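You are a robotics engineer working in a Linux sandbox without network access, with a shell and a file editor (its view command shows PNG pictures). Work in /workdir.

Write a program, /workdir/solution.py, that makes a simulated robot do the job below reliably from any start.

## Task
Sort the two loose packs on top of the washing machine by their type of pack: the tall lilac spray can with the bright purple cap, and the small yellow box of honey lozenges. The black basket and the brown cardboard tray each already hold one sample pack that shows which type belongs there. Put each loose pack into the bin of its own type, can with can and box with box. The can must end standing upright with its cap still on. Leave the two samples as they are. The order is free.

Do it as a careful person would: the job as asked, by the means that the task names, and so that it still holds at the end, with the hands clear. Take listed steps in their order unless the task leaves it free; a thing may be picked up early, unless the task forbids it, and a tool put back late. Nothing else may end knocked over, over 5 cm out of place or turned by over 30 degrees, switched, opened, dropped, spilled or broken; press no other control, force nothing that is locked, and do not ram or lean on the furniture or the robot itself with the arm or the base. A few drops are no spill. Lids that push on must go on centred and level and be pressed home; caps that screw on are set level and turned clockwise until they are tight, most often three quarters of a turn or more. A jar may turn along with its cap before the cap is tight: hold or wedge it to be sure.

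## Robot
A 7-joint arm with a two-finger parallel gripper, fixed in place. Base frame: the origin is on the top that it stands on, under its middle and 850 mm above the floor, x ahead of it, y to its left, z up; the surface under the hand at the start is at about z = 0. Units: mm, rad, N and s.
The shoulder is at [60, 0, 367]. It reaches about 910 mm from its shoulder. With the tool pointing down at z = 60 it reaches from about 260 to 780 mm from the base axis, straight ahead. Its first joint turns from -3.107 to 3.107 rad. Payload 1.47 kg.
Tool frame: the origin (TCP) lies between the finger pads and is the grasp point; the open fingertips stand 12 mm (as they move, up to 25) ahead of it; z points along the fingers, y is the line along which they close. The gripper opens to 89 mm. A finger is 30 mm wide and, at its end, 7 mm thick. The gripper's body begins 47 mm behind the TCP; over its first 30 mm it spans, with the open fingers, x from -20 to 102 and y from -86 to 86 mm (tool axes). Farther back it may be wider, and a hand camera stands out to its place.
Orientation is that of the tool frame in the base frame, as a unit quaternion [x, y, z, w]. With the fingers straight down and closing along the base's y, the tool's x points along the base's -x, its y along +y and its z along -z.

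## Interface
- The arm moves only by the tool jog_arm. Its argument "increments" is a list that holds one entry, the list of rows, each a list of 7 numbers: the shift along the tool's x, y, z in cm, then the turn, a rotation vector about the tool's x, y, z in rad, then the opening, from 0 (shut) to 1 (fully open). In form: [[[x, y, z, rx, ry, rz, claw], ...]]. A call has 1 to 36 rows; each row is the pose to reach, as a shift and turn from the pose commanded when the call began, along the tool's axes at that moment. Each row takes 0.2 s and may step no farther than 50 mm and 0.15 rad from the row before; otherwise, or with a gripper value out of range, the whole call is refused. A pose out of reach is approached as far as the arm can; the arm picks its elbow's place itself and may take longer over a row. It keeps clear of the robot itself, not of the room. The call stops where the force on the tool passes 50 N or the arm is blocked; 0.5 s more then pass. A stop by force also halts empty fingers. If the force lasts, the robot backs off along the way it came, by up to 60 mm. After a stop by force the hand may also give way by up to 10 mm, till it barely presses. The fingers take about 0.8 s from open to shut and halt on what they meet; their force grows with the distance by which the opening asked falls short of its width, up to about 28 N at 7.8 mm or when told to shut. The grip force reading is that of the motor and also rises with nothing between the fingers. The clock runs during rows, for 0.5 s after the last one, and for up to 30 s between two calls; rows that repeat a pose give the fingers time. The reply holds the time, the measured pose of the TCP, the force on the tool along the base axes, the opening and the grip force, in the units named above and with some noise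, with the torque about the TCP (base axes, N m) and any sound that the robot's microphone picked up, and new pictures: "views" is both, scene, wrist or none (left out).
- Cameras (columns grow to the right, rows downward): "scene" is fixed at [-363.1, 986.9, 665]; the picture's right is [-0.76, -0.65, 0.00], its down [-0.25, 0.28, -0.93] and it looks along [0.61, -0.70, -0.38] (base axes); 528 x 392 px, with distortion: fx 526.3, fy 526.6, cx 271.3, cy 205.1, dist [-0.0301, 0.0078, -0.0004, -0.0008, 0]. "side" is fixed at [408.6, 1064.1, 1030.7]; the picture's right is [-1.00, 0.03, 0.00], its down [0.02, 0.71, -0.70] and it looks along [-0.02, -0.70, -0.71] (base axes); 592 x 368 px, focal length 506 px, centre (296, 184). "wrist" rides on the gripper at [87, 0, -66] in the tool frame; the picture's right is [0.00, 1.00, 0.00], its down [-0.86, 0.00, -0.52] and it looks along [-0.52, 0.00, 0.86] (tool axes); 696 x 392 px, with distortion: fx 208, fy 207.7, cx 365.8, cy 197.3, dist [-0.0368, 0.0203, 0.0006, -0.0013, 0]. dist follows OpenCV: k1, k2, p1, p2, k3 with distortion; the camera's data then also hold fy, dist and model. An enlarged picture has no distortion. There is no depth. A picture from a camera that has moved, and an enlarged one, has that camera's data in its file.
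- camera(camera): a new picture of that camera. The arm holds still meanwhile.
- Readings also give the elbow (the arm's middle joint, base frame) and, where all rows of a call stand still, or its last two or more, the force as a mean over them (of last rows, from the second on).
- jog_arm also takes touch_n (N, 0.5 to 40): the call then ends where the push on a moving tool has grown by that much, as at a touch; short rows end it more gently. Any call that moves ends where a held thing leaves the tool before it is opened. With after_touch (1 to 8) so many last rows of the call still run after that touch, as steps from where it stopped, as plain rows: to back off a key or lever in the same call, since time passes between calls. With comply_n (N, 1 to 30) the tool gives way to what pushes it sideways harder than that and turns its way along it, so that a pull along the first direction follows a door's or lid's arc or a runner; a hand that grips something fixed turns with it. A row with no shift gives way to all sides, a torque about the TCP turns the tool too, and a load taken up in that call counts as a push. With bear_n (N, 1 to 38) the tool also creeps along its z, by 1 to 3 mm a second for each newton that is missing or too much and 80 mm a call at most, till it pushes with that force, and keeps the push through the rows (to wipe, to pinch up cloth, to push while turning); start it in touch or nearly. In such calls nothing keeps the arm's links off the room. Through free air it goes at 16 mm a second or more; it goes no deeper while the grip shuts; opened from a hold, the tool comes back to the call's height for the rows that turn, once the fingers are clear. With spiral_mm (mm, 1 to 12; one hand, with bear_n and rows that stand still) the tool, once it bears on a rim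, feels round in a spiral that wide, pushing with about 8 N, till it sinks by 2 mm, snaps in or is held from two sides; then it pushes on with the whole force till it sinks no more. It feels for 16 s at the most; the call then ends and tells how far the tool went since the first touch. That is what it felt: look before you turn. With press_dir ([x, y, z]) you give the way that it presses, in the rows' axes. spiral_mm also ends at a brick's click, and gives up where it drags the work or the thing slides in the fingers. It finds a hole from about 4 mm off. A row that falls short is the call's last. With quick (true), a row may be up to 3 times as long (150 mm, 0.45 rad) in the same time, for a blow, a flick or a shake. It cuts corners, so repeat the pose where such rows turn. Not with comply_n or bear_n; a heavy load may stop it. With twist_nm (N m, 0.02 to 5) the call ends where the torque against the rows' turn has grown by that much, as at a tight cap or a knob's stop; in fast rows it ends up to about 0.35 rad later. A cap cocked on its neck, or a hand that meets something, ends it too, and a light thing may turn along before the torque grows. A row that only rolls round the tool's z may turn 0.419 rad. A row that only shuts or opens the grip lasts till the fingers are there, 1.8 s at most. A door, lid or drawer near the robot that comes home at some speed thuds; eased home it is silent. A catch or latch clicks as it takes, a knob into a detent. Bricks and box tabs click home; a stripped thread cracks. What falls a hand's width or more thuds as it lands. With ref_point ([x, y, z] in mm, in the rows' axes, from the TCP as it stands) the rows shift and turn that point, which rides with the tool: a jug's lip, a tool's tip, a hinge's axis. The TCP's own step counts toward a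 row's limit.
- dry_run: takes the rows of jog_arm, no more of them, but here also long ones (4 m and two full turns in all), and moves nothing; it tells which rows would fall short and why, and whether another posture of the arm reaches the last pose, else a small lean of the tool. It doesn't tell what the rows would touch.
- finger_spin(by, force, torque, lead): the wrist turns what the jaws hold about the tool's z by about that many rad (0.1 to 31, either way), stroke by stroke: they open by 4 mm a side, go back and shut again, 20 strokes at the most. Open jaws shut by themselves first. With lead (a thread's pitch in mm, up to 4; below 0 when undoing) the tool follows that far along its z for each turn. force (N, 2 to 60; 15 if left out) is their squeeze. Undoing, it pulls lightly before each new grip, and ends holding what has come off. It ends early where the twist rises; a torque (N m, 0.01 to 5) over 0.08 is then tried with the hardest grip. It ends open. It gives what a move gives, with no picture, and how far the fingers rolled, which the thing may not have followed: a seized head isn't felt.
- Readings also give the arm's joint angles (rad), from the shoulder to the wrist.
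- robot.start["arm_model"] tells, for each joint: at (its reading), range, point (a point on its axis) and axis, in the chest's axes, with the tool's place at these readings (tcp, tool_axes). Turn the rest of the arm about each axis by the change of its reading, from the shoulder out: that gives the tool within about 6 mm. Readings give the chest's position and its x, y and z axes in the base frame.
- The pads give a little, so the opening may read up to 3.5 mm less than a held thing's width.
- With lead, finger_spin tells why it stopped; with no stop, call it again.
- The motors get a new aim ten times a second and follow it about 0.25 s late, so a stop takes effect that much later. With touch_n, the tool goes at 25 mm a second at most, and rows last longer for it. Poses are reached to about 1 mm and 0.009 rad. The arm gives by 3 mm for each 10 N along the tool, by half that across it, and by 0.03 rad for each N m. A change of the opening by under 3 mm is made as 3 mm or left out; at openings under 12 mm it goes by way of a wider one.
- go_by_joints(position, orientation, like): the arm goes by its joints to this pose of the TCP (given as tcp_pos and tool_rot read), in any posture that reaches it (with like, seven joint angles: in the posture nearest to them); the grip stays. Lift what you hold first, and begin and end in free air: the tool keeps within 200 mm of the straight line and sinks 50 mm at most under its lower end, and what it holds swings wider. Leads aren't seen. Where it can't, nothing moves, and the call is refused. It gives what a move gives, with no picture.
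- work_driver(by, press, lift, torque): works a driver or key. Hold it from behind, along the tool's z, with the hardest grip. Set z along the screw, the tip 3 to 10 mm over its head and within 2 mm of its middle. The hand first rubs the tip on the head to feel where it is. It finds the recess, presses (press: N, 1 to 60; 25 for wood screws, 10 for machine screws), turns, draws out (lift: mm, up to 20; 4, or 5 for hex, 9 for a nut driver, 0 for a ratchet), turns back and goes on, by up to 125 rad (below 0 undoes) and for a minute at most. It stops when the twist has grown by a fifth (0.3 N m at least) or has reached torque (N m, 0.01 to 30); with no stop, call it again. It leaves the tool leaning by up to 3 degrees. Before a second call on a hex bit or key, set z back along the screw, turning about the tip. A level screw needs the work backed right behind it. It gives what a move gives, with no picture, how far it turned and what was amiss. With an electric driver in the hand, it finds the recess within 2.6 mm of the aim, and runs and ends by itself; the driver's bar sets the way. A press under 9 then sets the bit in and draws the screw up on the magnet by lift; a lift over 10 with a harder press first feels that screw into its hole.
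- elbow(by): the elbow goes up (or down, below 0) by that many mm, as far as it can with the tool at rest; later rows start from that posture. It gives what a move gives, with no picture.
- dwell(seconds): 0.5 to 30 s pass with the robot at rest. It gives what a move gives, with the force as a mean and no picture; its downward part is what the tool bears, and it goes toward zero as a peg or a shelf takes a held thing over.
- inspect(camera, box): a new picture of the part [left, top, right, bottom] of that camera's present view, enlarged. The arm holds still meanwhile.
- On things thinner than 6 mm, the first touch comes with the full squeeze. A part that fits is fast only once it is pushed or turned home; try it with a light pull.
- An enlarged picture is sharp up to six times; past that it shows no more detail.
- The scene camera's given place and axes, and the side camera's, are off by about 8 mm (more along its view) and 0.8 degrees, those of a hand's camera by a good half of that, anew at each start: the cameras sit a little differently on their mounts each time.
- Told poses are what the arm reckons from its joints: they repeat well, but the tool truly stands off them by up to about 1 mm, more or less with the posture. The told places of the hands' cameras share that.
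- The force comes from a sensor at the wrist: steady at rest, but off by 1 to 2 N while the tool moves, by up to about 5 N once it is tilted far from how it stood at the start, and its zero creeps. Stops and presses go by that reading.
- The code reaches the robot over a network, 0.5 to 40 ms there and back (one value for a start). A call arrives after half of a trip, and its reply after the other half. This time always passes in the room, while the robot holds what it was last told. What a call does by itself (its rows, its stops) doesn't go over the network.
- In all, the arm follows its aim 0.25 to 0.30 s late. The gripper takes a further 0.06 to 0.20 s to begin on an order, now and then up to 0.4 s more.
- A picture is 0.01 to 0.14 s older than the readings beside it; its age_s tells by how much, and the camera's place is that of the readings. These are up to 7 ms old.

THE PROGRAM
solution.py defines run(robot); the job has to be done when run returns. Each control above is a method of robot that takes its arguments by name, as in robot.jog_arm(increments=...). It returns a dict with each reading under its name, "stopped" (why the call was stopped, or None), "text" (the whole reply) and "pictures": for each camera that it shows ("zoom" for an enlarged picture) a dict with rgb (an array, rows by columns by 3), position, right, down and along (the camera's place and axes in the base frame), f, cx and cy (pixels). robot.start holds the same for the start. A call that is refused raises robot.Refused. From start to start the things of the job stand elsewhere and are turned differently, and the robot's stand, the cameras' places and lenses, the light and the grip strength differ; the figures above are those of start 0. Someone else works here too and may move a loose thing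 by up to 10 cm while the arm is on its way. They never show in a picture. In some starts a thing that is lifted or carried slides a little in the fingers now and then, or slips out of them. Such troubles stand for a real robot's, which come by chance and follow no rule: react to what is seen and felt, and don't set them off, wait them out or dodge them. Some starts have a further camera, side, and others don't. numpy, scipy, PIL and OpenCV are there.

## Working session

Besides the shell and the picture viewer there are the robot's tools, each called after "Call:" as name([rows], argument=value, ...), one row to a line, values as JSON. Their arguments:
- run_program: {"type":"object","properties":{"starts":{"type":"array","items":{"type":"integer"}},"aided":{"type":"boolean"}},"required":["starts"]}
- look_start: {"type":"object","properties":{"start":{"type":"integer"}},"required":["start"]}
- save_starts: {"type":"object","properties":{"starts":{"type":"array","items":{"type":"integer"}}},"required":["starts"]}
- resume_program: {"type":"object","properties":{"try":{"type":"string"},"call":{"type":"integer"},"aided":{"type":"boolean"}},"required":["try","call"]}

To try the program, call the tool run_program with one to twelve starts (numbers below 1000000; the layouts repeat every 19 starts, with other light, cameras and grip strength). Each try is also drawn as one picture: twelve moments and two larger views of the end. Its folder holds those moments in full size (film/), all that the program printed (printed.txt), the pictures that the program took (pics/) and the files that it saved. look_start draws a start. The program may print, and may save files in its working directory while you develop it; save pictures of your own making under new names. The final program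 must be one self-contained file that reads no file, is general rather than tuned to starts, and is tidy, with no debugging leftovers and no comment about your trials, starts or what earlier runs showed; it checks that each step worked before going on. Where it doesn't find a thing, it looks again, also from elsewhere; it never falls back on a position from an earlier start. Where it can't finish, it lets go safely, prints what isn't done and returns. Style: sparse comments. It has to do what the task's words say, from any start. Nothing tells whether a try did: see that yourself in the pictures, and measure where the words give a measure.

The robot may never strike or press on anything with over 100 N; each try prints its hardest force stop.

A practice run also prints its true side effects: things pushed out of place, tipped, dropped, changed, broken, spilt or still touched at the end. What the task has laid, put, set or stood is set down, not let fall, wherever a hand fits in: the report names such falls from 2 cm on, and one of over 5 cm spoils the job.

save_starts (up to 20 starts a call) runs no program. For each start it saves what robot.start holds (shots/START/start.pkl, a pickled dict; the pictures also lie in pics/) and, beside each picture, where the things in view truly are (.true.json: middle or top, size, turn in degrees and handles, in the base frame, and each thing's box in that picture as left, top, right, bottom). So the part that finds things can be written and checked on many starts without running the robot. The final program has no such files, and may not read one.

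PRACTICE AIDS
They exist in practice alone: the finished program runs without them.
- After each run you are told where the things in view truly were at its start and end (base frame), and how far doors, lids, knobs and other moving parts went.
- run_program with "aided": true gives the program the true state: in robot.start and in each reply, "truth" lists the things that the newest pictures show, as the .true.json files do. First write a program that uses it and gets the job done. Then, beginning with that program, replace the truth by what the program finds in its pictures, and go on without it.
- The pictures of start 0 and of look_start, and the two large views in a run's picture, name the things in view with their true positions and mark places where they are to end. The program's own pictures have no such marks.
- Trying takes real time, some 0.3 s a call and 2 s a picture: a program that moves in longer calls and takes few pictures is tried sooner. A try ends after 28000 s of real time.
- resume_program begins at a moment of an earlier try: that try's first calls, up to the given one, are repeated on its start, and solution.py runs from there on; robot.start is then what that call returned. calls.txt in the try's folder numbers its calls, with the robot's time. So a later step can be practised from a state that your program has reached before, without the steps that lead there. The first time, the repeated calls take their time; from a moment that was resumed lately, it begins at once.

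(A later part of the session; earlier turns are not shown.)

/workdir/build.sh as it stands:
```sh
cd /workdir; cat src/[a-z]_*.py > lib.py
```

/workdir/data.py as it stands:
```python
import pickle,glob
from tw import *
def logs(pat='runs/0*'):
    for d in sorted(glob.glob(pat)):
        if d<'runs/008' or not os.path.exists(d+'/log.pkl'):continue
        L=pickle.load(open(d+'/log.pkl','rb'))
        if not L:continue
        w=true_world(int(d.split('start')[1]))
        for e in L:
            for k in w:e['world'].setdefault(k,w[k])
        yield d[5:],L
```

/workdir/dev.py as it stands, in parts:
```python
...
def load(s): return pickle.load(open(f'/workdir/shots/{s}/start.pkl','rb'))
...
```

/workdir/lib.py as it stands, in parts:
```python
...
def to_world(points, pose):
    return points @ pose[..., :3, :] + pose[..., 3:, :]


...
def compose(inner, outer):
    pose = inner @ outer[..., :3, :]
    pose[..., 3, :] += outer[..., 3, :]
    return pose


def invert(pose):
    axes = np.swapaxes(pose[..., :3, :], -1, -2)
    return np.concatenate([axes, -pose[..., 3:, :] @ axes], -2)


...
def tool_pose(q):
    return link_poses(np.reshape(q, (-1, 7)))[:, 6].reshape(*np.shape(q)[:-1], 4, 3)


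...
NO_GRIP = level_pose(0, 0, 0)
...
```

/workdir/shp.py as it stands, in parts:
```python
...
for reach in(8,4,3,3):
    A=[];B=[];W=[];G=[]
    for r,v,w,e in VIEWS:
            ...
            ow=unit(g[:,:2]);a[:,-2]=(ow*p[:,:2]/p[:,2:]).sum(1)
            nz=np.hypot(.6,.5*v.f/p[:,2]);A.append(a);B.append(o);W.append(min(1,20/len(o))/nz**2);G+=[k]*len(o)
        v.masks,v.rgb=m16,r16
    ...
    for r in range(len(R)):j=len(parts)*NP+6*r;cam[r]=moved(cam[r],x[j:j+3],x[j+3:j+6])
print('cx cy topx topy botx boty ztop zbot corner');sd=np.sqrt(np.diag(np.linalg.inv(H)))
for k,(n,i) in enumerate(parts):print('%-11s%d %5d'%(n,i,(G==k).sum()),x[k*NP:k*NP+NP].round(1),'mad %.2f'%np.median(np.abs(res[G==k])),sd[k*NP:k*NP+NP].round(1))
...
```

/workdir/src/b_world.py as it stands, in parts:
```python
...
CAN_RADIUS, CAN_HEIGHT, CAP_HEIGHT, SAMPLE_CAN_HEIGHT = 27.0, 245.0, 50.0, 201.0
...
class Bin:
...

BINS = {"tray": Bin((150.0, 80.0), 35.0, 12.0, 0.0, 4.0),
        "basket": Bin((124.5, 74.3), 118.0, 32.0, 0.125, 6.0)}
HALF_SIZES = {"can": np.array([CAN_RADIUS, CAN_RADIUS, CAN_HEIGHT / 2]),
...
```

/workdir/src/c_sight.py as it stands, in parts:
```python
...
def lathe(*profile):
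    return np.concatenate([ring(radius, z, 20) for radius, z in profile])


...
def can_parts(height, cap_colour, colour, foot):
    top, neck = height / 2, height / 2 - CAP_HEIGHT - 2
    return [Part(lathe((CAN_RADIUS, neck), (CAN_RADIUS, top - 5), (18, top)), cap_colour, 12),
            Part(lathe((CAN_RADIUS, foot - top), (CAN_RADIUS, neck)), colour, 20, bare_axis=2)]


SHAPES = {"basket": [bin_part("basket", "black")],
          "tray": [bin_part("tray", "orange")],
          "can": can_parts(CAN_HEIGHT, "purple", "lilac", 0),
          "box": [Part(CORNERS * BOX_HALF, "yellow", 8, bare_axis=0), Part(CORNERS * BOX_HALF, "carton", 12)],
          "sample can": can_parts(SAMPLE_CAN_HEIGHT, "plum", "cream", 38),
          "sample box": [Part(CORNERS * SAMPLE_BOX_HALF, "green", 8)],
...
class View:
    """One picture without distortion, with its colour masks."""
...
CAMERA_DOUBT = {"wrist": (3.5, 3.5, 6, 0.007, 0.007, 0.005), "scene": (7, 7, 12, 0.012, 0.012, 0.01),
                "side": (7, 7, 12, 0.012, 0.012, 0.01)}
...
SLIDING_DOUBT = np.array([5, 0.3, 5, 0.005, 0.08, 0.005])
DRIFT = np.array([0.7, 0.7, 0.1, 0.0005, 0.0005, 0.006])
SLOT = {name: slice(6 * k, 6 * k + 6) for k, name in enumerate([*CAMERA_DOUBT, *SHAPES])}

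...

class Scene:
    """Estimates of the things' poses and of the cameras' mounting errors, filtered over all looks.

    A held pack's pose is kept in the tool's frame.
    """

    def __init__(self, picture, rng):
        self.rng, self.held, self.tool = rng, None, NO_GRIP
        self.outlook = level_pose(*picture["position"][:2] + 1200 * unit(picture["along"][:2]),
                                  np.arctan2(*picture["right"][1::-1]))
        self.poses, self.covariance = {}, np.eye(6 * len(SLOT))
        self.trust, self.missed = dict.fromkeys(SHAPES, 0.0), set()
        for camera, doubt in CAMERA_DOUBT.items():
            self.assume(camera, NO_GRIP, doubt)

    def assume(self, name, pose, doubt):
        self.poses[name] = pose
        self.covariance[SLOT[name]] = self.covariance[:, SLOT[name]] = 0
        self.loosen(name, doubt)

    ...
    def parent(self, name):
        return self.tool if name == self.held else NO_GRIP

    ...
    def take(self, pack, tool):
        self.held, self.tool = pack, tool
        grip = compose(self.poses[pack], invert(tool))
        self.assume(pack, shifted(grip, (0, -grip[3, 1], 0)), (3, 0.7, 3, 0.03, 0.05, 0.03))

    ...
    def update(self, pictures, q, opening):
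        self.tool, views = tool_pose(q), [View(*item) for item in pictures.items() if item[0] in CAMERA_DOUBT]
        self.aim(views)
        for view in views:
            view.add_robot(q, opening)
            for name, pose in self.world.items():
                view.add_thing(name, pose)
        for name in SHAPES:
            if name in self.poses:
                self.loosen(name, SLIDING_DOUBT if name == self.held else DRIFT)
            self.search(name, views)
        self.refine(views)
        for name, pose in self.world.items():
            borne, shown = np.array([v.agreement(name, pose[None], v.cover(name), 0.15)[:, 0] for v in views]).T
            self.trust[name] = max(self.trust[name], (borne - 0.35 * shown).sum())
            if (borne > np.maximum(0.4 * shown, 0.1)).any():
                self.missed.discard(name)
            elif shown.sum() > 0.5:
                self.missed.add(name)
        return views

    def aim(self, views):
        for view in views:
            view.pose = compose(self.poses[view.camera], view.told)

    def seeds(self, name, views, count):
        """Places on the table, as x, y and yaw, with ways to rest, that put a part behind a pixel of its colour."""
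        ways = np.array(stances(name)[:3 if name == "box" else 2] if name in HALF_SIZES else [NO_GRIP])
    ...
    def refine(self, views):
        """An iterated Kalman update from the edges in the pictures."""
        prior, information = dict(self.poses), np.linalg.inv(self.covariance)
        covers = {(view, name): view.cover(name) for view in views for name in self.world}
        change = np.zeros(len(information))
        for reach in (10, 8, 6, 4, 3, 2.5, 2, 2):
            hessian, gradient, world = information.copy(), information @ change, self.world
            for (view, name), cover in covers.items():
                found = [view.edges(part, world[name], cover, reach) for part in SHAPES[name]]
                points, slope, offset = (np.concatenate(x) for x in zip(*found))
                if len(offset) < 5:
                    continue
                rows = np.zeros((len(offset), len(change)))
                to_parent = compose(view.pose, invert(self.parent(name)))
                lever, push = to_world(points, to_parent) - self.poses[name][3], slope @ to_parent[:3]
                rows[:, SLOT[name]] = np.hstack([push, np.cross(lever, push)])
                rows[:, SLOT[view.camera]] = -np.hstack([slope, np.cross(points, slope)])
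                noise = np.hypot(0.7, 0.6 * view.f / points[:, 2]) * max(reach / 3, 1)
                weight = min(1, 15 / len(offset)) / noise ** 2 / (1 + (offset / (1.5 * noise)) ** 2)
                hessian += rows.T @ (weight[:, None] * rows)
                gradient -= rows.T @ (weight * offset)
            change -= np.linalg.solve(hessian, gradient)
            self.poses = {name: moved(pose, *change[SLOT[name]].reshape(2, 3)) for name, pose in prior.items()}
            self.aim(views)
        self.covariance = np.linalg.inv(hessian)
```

```bash
cd /workdir && export OMP_NUM_THREADS=1 OPENBLAS_NUM_THREADS=1 && python - <<'E'
s=open('shp.py').read().split("print('cx cy")[0]
s=s.replace("A=[];B=[]","X=[];A=[];B=[]").replace("G+=[k]*len(o)","G+=[k]*len(o);X.append(np.column_stack([[r]*len(o),[id(v)%1000003]*len(o),p,g]))")
s+='''
X=np.concatenate(X);pickle.dump((A,B,W,G,X,pri),open('/tmp/shp.pkl','wb'))
'''
open('shp2.py','w').write('import pickle\n'+s)
E
python shp2.py; cat > shp3.py <<'E'
import pickle,numpy as np
np.set_printoptions(suppress=True,linewidth=170)
A,B,W,G,X,pri=pickle.load(open('/tmp/shp.pkl','rb'));r=X[:,0].astype(int);v=np.unique(X[:,1],return_inverse=True)[1];p=X[:,2:5];g=X[:,5:8]
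u=p[:,:2]/p[:,2:];ow=g[:,:2]/np.linalg.norm(g[:,:2],axis=1,keepdims=True);rad=(u*ow).sum(1);r2=(u*u).sum(1)
def block(idx,F):
    o=np.zeros((len(idx),(idx.max()+1),F.shape[1]));o[np.arange(len(idx)),idx]=F;return o.reshape(len(idx),-1)
def fit(name,extra,show=0):
    M=np.hstack([A]+[block(i,F) for i,F,s in extra]);P=np.concatenate([pri]+[np.tile(s,i.max()+1) for i,F,s in extra]);w=W
    for it in range(6):
        x=np.linalg.solve(M.T@(M*w[:,None])+np.diag(1/P**2),M.T@(w*B));res=B-M@x;w=W/(1+(res/1.2)**2)
    print(name,'mad %.3f'%np.median(np.abs(res)),[round(float(np.median(np.abs(res[G==k]))),2) for k in range(G.max()+1)],x[A.shape[1]-2:A.shape[1]].round(2))
    if extra:
        y=x[A.shape[1]:][:(extra[0][0].max()+1)*extra[0][1].shape[1]].reshape(-1,extra[0][1].shape[1]);print(y.round(2).T if show else y.std(0).round(4))
fit('base',[])
fit('f',[(r,rad[:,None],[3])],1)
fit('intr',[(r,np.column_stack([rad,rad*r2,ow]),[3,1,3,3])],1)
fit('view shift',[(v,-g,[1,1,1])])
fit('view pose',[(v,-np.hstack([g,np.cross(p,g)]),[1,1,1,.004,.004,.004])])
fit('both',[(v,-np.hstack([g,np.cross(p,g)]),[1,1,1,.004,.004,.004]),(r,np.column_stack([rad,rad*r2,ow]),[3,1,3,3])])
E
python shp3.py
```

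```text
base mad 0.639 [0.6, 0.46, 1.29, 0.79, 0.7, 0.77, 0.62, 0.82, 0.57, 0.45, 0.44] [ 0.97 -0.32]
f mad 0.634 [0.59, 0.45, 1.26, 0.78, 0.69, 0.77, 0.6, 0.82, 0.56, 0.44, 0.47] [ 0.83 -0.29]
[[-0.32 -0.74  0.91  0.62 -0.01  1.37 -1.82  1.83  0.06  0.58 -0.61]]
intr mad 0.614 [0.58, 0.44, 1.16, 0.79, 0.65, 0.71, 0.56, 0.78, 0.55, 0.43, 0.45] [ 0.85 -0.26]
[[-0.31 -0.6   1.24 -0.03 -0.1   1.18 -2.02  1.53  0.16  0.76  0.11]
 [-1.03 -0.44  0.22 -0.17  0.08  0.36 -0.24 -0.94  0.24 -0.58  0.26]
 [-0.58 -0.88 -1.21 -0.86  0.19 -0.24 -0.83 -0.43 -0.1   1.38 -1.17]
 [-0.57  0.17 -0.93 -1.24  1.11 -0.47 -0.47  0.   -1.9  -0.15 -0.82]]
view shift mad 0.386 [0.39, 0.28, 0.79, 0.5, 0.35, 0.45, 0.36, 0.55, 0.35, 0.22, 0.26] [-0.22 -0.2 ]
[1.1239 1.0503 0.7752]
view pose mad 0.362 [0.36, 0.26, 0.74, 0.47, 0.34, 0.43, 0.34, 0.51, 0.31, 0.21, 0.25] [-0.21 -0.2 ]
[1.0018 0.8214 0.7422 0.0015 0.0019 0.0018]
both mad 0.353 [0.36, 0.26, 0.69, 0.48, 0.33, 0.44, 0.32, 0.52, 0.32, 0.21, 0.24] [-0.13 -0.18]
[0.981  0.8297 0.7708 0.0016 0.0021 0.0018]
```

```bash
cd /workdir && export OMP_NUM_THREADS=1 OPENBLAS_NUM_THREADS=1 && python - <<'E'
def rep(a,b):
    global s
    assert s.count(a)==1,(s.count(a),a)
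    s=s.replace(a,b)
s=open('src/b_world.py').read()
rep("Bin((124.5, 74.3), 118.0, 32.0, 0.125, 6.0)","Bin((125.0, 74.5), 118.0, 33.0, 0.145, 6.0)")
rep("Bin((150.0, 80.0), 35.0, 12.0, 0.0, 4.0)","Bin((150.0, 80.0), 35.0, 11.0, 0.02, 4.0)")
open('src/b_world.py','w').write(s)
s=open('src/c_sight.py').read()
rep("lathe((CAN_RADIUS, neck), (CAN_RADIUS, top - 5), (18, top))","lathe((26.7, neck), (26.4, top - 6), (23, top))")
rep("[*CAMERA_DOUBT, *SHAPES]","[*CAMERA_DOUBT, \"arm\", *SHAPES]")
rep("DRIFT = np.array([0.7, 0.7, 0.1, 0.0005, 0.0005, 0.006])","DRIFT = np.array([0.5, 0.5, 0.1, 0.0005, 0.0005, 0.005])\nARM_DOUBT = np.array([1.3, 1.3, 1.1, 0.002, 0.002, 0.002])")
rep('''        self.tool, views = tool_pose(q), [View(*item) for item in pictures.items() if item[0] in CAMERA_DOUBT]
''','''        views = [View(*item) for item in pictures.items() if item[0] in CAMERA_DOUBT]
        self.told_tool = tool_pose(q)
        self.assume("arm", self.told_tool, ARM_DOUBT)
''')
rep('''            view.pose = compose(self.poses[view.camera], view.told)
''','''            view.pose = compose(self.poses[view.camera], view.told)
            if view.camera == "wrist":
                view.pose = compose(compose(view.pose, invert(self.told_tool)), self.poses["arm"])
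''')
rep("return self.tool if name == self.held else NO_GRIP",'return self.poses["arm"] if name == self.held else NO_GRIP')
rep("self.rng, self.held, self.tool = rng, None, NO_GRIP","self.rng, self.held, self.told_tool = rng, None, NO_GRIP")
rep("        self.held, self.tool = pack, tool\n","        self.held, self.poses[\"arm\"] = pack, tool\n")
rep('''                to_parent = compose(view.pose, invert(self.parent(name)))
                lever, push = to_world(points, to_parent) - self.poses[name][3], slope @ to_parent[:3]
                rows[:, SLOT[name]] = np.hstack([push, np.cross(lever, push)])
                rows[:, SLOT[view.camera]] = -np.hstack([slope, np.cross(points, slope)])
''','''                to_parent = compose(view.pose, invert(self.parent(name)))
                rows[:, SLOT[name]] = leverage(points, slope, to_parent, self.poses[name])
                rows[:, SLOT[view.camera]] = -leverage(points, slope, NO_GRIP, NO_GRIP)
                riding = (name == self.held) - (view.camera == "wrist")
                rows[:, SLOT["arm"]] = riding * leverage(points, slope, view.pose, self.poses["arm"])
''')
rep('''class Scene:''','''def leverage(points, slope, camera, pose):
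    """How far edges in a picture move as a pose shifts and turns in the frame that the camera is given in."""
    push = slope @ camera[:3]
    return np.hstack([push, np.cross(to_world(points, camera) - pose[3], push)])


class Scene:''')
rep("np.hypot(0.7, 0.6 * view.f / points[:, 2])","np.hypot(0.6, 0.5 * view.f / points[:, 2])")
open('src/c_sight.py','w').write(s)
E
bash build.sh; (python sq.py '0*' > p1.txt & SIDE=1 python sq.py '0*' > p2.txt; wait); grep -v cam p1.txt; tail -9 p2.txt
```

```text
008_start1
 1 survey   bet:   2 -0  -0 tay:   4 -0  -0 can:   3  1   0 box:   2 -1  -1 san:   5 -0   0 sox:   2  1   0 tps:   5  0   0 
17 survey   bet:   1 -0  -0 tay:   3 -1  -0 can:   3  1   1 box:   2  1  -0 san:   4 -1   0 sox:   1  0  -0 tps:   4  0  -1 
009_start10
 1 survey   bet:   2 -1  -0 tay:   4 -0   1 can:   4  1   0 box:   2 -0  -0 san:   4  0   0 sox:   1  1   1 tps:   4  1   1 
17 survey   bet:   3  0  -1 tay:   3 -0   0 can:   3  1   0 box:   2 -0   0 san:   3 -1   0 sox:   3  0   0 tps:   2  1   0 
009_start8
 1 survey   bet:   6 -1   0 tay:   4  1  -0 can:   5  0   0 box:   5 -0   0 san:   4  0   0 sox:   8  1  -0 tps:   5  0   0 
16 survey   bet:   3 -0  -0 tay:   2  1   0 can:   1  0   0 box:   4 -0   1 san:   1 -1   0 sox:   4  1  -0 tps:   3  1   0 
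010_start0
 1 survey   bet:   4 -0  -1 tay:   6 -0  -0 can:   2  1   0 box:   2 -0   0 san:   5  0   0 sox:   5  0  -1 tps:   6  0   1 
 6 after tr bet:   2 -0  -0 tay:   5 -0  -0 can:   3  1   0 box:  76132 -18 san:   5  0   0 sox:   2  1  -1 tps:   4  0   1  box
010_start11
 1 survey   bet:   2 -0  -0 tay:   4  0  -0 can:   2  1   0 box:   1 -0  -1 san:   4  1   0 sox:   3  1   1 tps:   3  1  -0 
16 survey   bet:   2 -0  -0 tay:   1  0  -0 can:   1  1   0 box:   1  1  -0 san:   1 -0   0 sox:   2  1   0 tps:   2  1  -1 
010_start13
 1 survey   bet:   3 -1   0 tay:   3  0  -0 can:   1 -0   0 box:   1  0   0 san:   5 -0   0 sox:   3  1  -0 tps:   3  2   0 
16 survey   bet:   3  0   0 tay:   2  1   0 can:   3  0   0 box:   3  1   1 san:   4 -1   0 sox:   3  1  -0 tps:   2  2   0 
010_start16
 1 survey   bet:   3  0   0 tay:   2 -0  -0 can:   4  0   0 box:   4  1  -1 san:   1 -0   0 sox:   4  1  -0 tps:   2  1   0 
16 survey   bet:   3 -0  -0 tay:   2 -0  -0 can:   2  0   0 box:   3  5  -1 san:   1 -1   0 sox:   9 -1  -3 tps:   4  1   0 
010_start18
 1 survey   bet:   3 -1  -0 tay:   2 -0   0 can:   2  0   0 box:   3  1   0 san:   --       sox:   3  0   0 tps:   2  0   0 
16 survey   bet:   3 -1   0 tay:   2 -1  -0 can:   1 -1   0 box:   2  0  -0 san:  29-11  90 sox:   3  1   0 tps:   2  0   0 
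010_start22
 1 survey   bet:   9 -0  -3 tay:   6  1  -0 can:   2  1   0 box:   2  1  -1 san:   8  1   0 sox:   7 -0  -0 tps:   6  1  -0 
16 survey   bet:   2 -0  -0 tay:   4  1  -0 can:   4  0   0 box:  10 -1   2 san:   5 -1   0 sox:   6 -1  -1 tps:   5  0  -1 
010_start26
 1 survey   bet:   3  0  -1 tay:   3  0  -0 can:   2  1   0 box:   4 -0  -0 san:   2  1   0 sox:   5 -0  -1 tps:   2  1  -0 
16 survey   bet:   3 -0  -0 tay:   2  1  -0 can:   3  0   0 box:   5  1  -1 san:   2 -1   0 sox:   5  0  -0 tps:   3  1  -0 
010_start28
 1 survey   bet:   1 -1  -0 tay:   2  0   0 can:   1  1   0 box:   2 -0  -0 san:   3 -1   0 sox:   2 -0  -0 tps:   2  0   1 
16 survey   bet:   1 -1  -0 tay:   3 -0   0 can:   5 -0   0 box:   4 -2  -0 san:   4 -1   0 sox:   0  0  -0 tps:   3 -0   0 
basket      [2.9 0.2 0.3] [3.8 1.2 0.8] [8.8 1.8 2.7]
tray        [2.9 0.4 0.2] [5.2 0.9 0.5] [7.8 1.2 0.8]
can         [2.  0.6 0.2] [4.  1.1 0.3] [5.1 1.6 0.7]
box         [3.  0.5 0.4] [4.9 3.4 0.8] [9.8 5.4 1.8]
sample can  [4.  0.5 0.2] [7.7 1.3 0.4] [147.5  76.2  90.3]
sample box  [3.3 0.7 0.3] [6.6 1.3 1.2] [16.5  2.1  3.6]
taps        [3.1 0.6 0.3] [5.7 1.4 1. ] [7.4 1.7 2.4]
box held    [2.1 0.5 0.4] [3.7 1.7 2. ] [ 76.1 132.3  17.7]
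can held    [2.1 0.9 0.6] [3.1 1.6 3.6] [6.6 2.4 7.3]
basket      [3.  0.5 0.2] [3.8 1.1 0.5] [6.5 1.7 1. ]
tray        [2.9 0.4 0.2] [4.6 0.9 0.4] [6.3 1.2 0.6]
can         [1.8 0.6 0.1] [3.7 1.  0.2] [4.6 1.3 0.4]
box         [2.5 0.3 0.3] [3.8 1.  1. ] [5.5 3.4 1.6]
sample can  [3.1 0.5 0.2] [6.9 1.3 0.5] [148.8  76.2  90.3]
sample box  [3.2 0.6 0.3] [5.5 0.9 0.9] [10.4  1.5  2.6]
taps        [2.7 0.8 0.3] [4.1 1.3 0.6] [5.1 1.8 0.9]
box held    [2.2 0.7 0.3] [3.8 1.6 0.7] [ 75.9 132.4  17.3]
can held    [1.8 0.9 0.5] [3.3 1.7 3.5] [6.  2.1 6.5]
```

```bash
cd /workdir && export OMP_NUM_THREADS=1 OPENBLAS_NUM_THREADS=1 && (V=1 python sq.py 010_start16 1 6 7 8 > p1.txt; cp m1.png m2.png; V=1 python sq.py 010_start22 1 5 6 7 8 16 > p2.txt); head -18 p1.txt; head -18 p2.txt
```

```text
010_start16
 0 start    bet:   4  0   0 tay:   5 -0   0 can:   2  0   0 box:   3  0  -0 san:   4  0   0 sox:   4 -0   1 tps:   --       
 1 survey   bet:   3  0   0 tay:   2 -0  -0 can:   4  0   0 box:   4  1  -1 san:   1 -0   0 sox:   4  1  -0 tps:   2  1   0 
 2 standoff bet:   3 -0  -0 tay:   2 -0  -0 can:   2  0   0 box:   3  0  -1 san:   1 -1   0 sox:   4  1  -0 tps:   3  1   0 
 3 near box bet:   3 -0  -1 tay:   2 -1  -0 can:   2  0   0 box:   3  0  -1 san:   2 -1   0 sox:   3  1  -0 tps:   3  1   0 
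 4 near box bet:   3  0  -1 tay:   2 -1  -0 can:   2  1   0 box:   4 -0  -0 san:   2 -1   0 sox:   3  1  -0 tps:   3  0   0 
 5 lifted b bet:   3  0  -1 tay:   3 -1  -0 can:   2  1   0 box:   2 -0   2 san:   2 -1   0 sox:   4  1  -0 tps:   4  0   0 
 6 over box bet:   3  0  -1 tay:   2 -1  -0 can:   1  0   0 box:   1  1   3 san:   2 -1   0 sox:   3  1  -0 tps:   4  0  -0 
 7 low box  bet:   3  0  -0 tay:   1 -0  -1 can:   2  0   0 box:   1  0   3 san:   2 -1   0 sox:   3  1  -0 tps:   3  0  -0 
 8 done box bet:   3  0  -0 tay:   1 -0  -0 can:   2  1   0 box:   1  1   1 san:   2 -1   0 sox:  17 -1  -2 tps:   3  1  -0 
 9 standoff bet:   3  0  -0 tay:   1 -0  -0 can:   2  1   0 box:   4  3   0 san:   2 -1   0 sox:  14 -1  -3 tps:   4  1   0 
10 near can bet:   3  0  -0 tay:   1 -0  -0 can:   2  1   0 box:   4  4  -0 san:   2 -1   0 sox:  13 -2  -3 tps:   4  1   0 
11 near can bet:   3  0   0 tay:   2  0  -0 can:   2  1   0 box:   4  4  -0 san:   1 -1   0 sox:  11 -2  -3 tps:   4  0   1 
12 lifted c bet:   3  0   0 tay:   2  0  -0 can:   3  2   1 box:   3  4  -1 san:   1 -1   0 sox:  11 -2  -4 tps:   4  0   1 [0]
13 over can bet:   3 -0   0 tay:   2 -0  -0 can:   1  1   0 box:   3  4  -1 san:   2 -1   0 sox:  11 -1  -3 tps:   4  0   0 [0]
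14 low can  bet:   3 -0   0 tay:   2 -0  -1 can:   2  1   1 box:   3  4  -1 san:   2 -1   0 sox:  10 -1  -3 tps:   4  0   0 [0]
15 done can bet:   3 -0   0 tay:   3 -0  -0 can:   2  0   0 box:   3  4  -1 san:   1 -1   0 sox:  10 -1  -3 tps:   4  1   0 
16 survey   bet:   3 -0  -0 tay:   2 -0  -0 can:   2  0   0 box:   3  5  -1 san:   1 -1   0 sox:   9 -1  -3 tps:   4  1   0 
010_start22
 0 start    bet:   9  0  -0 tay:  11  0  -0 can:   5  1   0 box:   8 -0  -2 san:  18 -0   0 sox:  13 -0  -1 tps:  12  1   1 
 1 survey   bet:   9 -0  -3 tay:   6  1  -0 can:   2  1   0 box:   2  1  -1 san:   8  1   0 sox:   7 -0  -0 tps:   6  1  -0 
 2 standoff bet:   7 -0  -3 tay:   7  1   0 can:   3  1   0 box:   5 -0  -0 san:   8  1   0 sox:   7 -0  -0 tps:   6  1  -0 
 3 near box bet:   7 -0  -2 tay:   7  1   0 can:   4  1   0 box:   5 -0  -0 san:   8  1   0 sox:   7 -0  -0 tps:   6  1  -0 
 4 near box bet:   6 -0  -2 tay:   8  1   0 can:   4  1   0 box:   5  0  -0 san:   8  0   0 sox:   7 -0  -0 tps:   6  1  -0 
 5 lifted b bet:   4 -0  -2 tay:   6  1  -0 can:   2  1   0 box:   3  0  -0 san:   5  0   0 sox:   5 -0  -0 tps:   4  1  -0 
 6 over box bet:   2  0  -1 tay:   5  1  -0 can:   3  1   0 box:   4  2   0 san:   5  0   0 sox:   5 -1  -1 tps:   4  1  -0 
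 7 low box  bet:   2  0  -1 tay:   5  1  -0 can:   3  1   0 box:   3 -0   0 san:   5  0   0 sox:   5 -1  -1 tps:   4  1  -0 
 8 done box bet:   3  0  -1 tay:   6  0  -0 can:   4  2   0 box:   5 -0   0 san:   5  0   0 sox:   5 -1  -1 tps:   4  1  -0 
 9 standoff bet:   3  0  -1 tay:   6  0  -0 can:   2  2   0 box:   5 -1   0 san:   5 -0   0 sox:   6 -1  -1 tps:   7  0  -1 
10 near can bet:   3 -0  -1 tay:   6  0  -0 can:   2  2   0 box:   5 -1   0 san:   5 -0   0 sox:   7 -1  -1 tps:   7  0  -2 
11 near can bet:   3 -0  -0 tay:   6  0  -0 can:   2  2   0 box:   5 -1   0 san:   5 -0   0 sox:   7 -1  -1 tps:   7  0  -2 
12 lifted c bet:   3 -0  -0 tay:   5  0  -0 can:   2  2   1 box:   4 -1   0 san:   5 -0   0 sox:   7 -1  -1 tps:   7  0  -2 [0]
13 over can bet:   2 -0  -0 tay:   5  0  -0 can:   3  1   1 box:  10 -2   1 san:   5 -0   0 sox:   6 -1  -1 tps:   6  0  -2 [1]
14 low can  bet:   2 -0  -0 tay:   5  1   0 can:   3  1   0 box:  10 -2   2 san:   5 -0   0 sox:   6 -1  -1 tps:   6  0  -2 [0]
15 done can bet:   2 -0  -0 tay:   4  1  -0 can:   4  0   0 box:   9 -1   2 san:   5 -1   0 sox:   6 -1  -1 tps:   6  0  -2 
16 survey   bet:   2 -0  -0 tay:   4  1  -0 can:   4  0   0 box:  10 -1   2 san:   5 -1   0 sox:   6 -1  -1 tps:   5  0  -1 
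```

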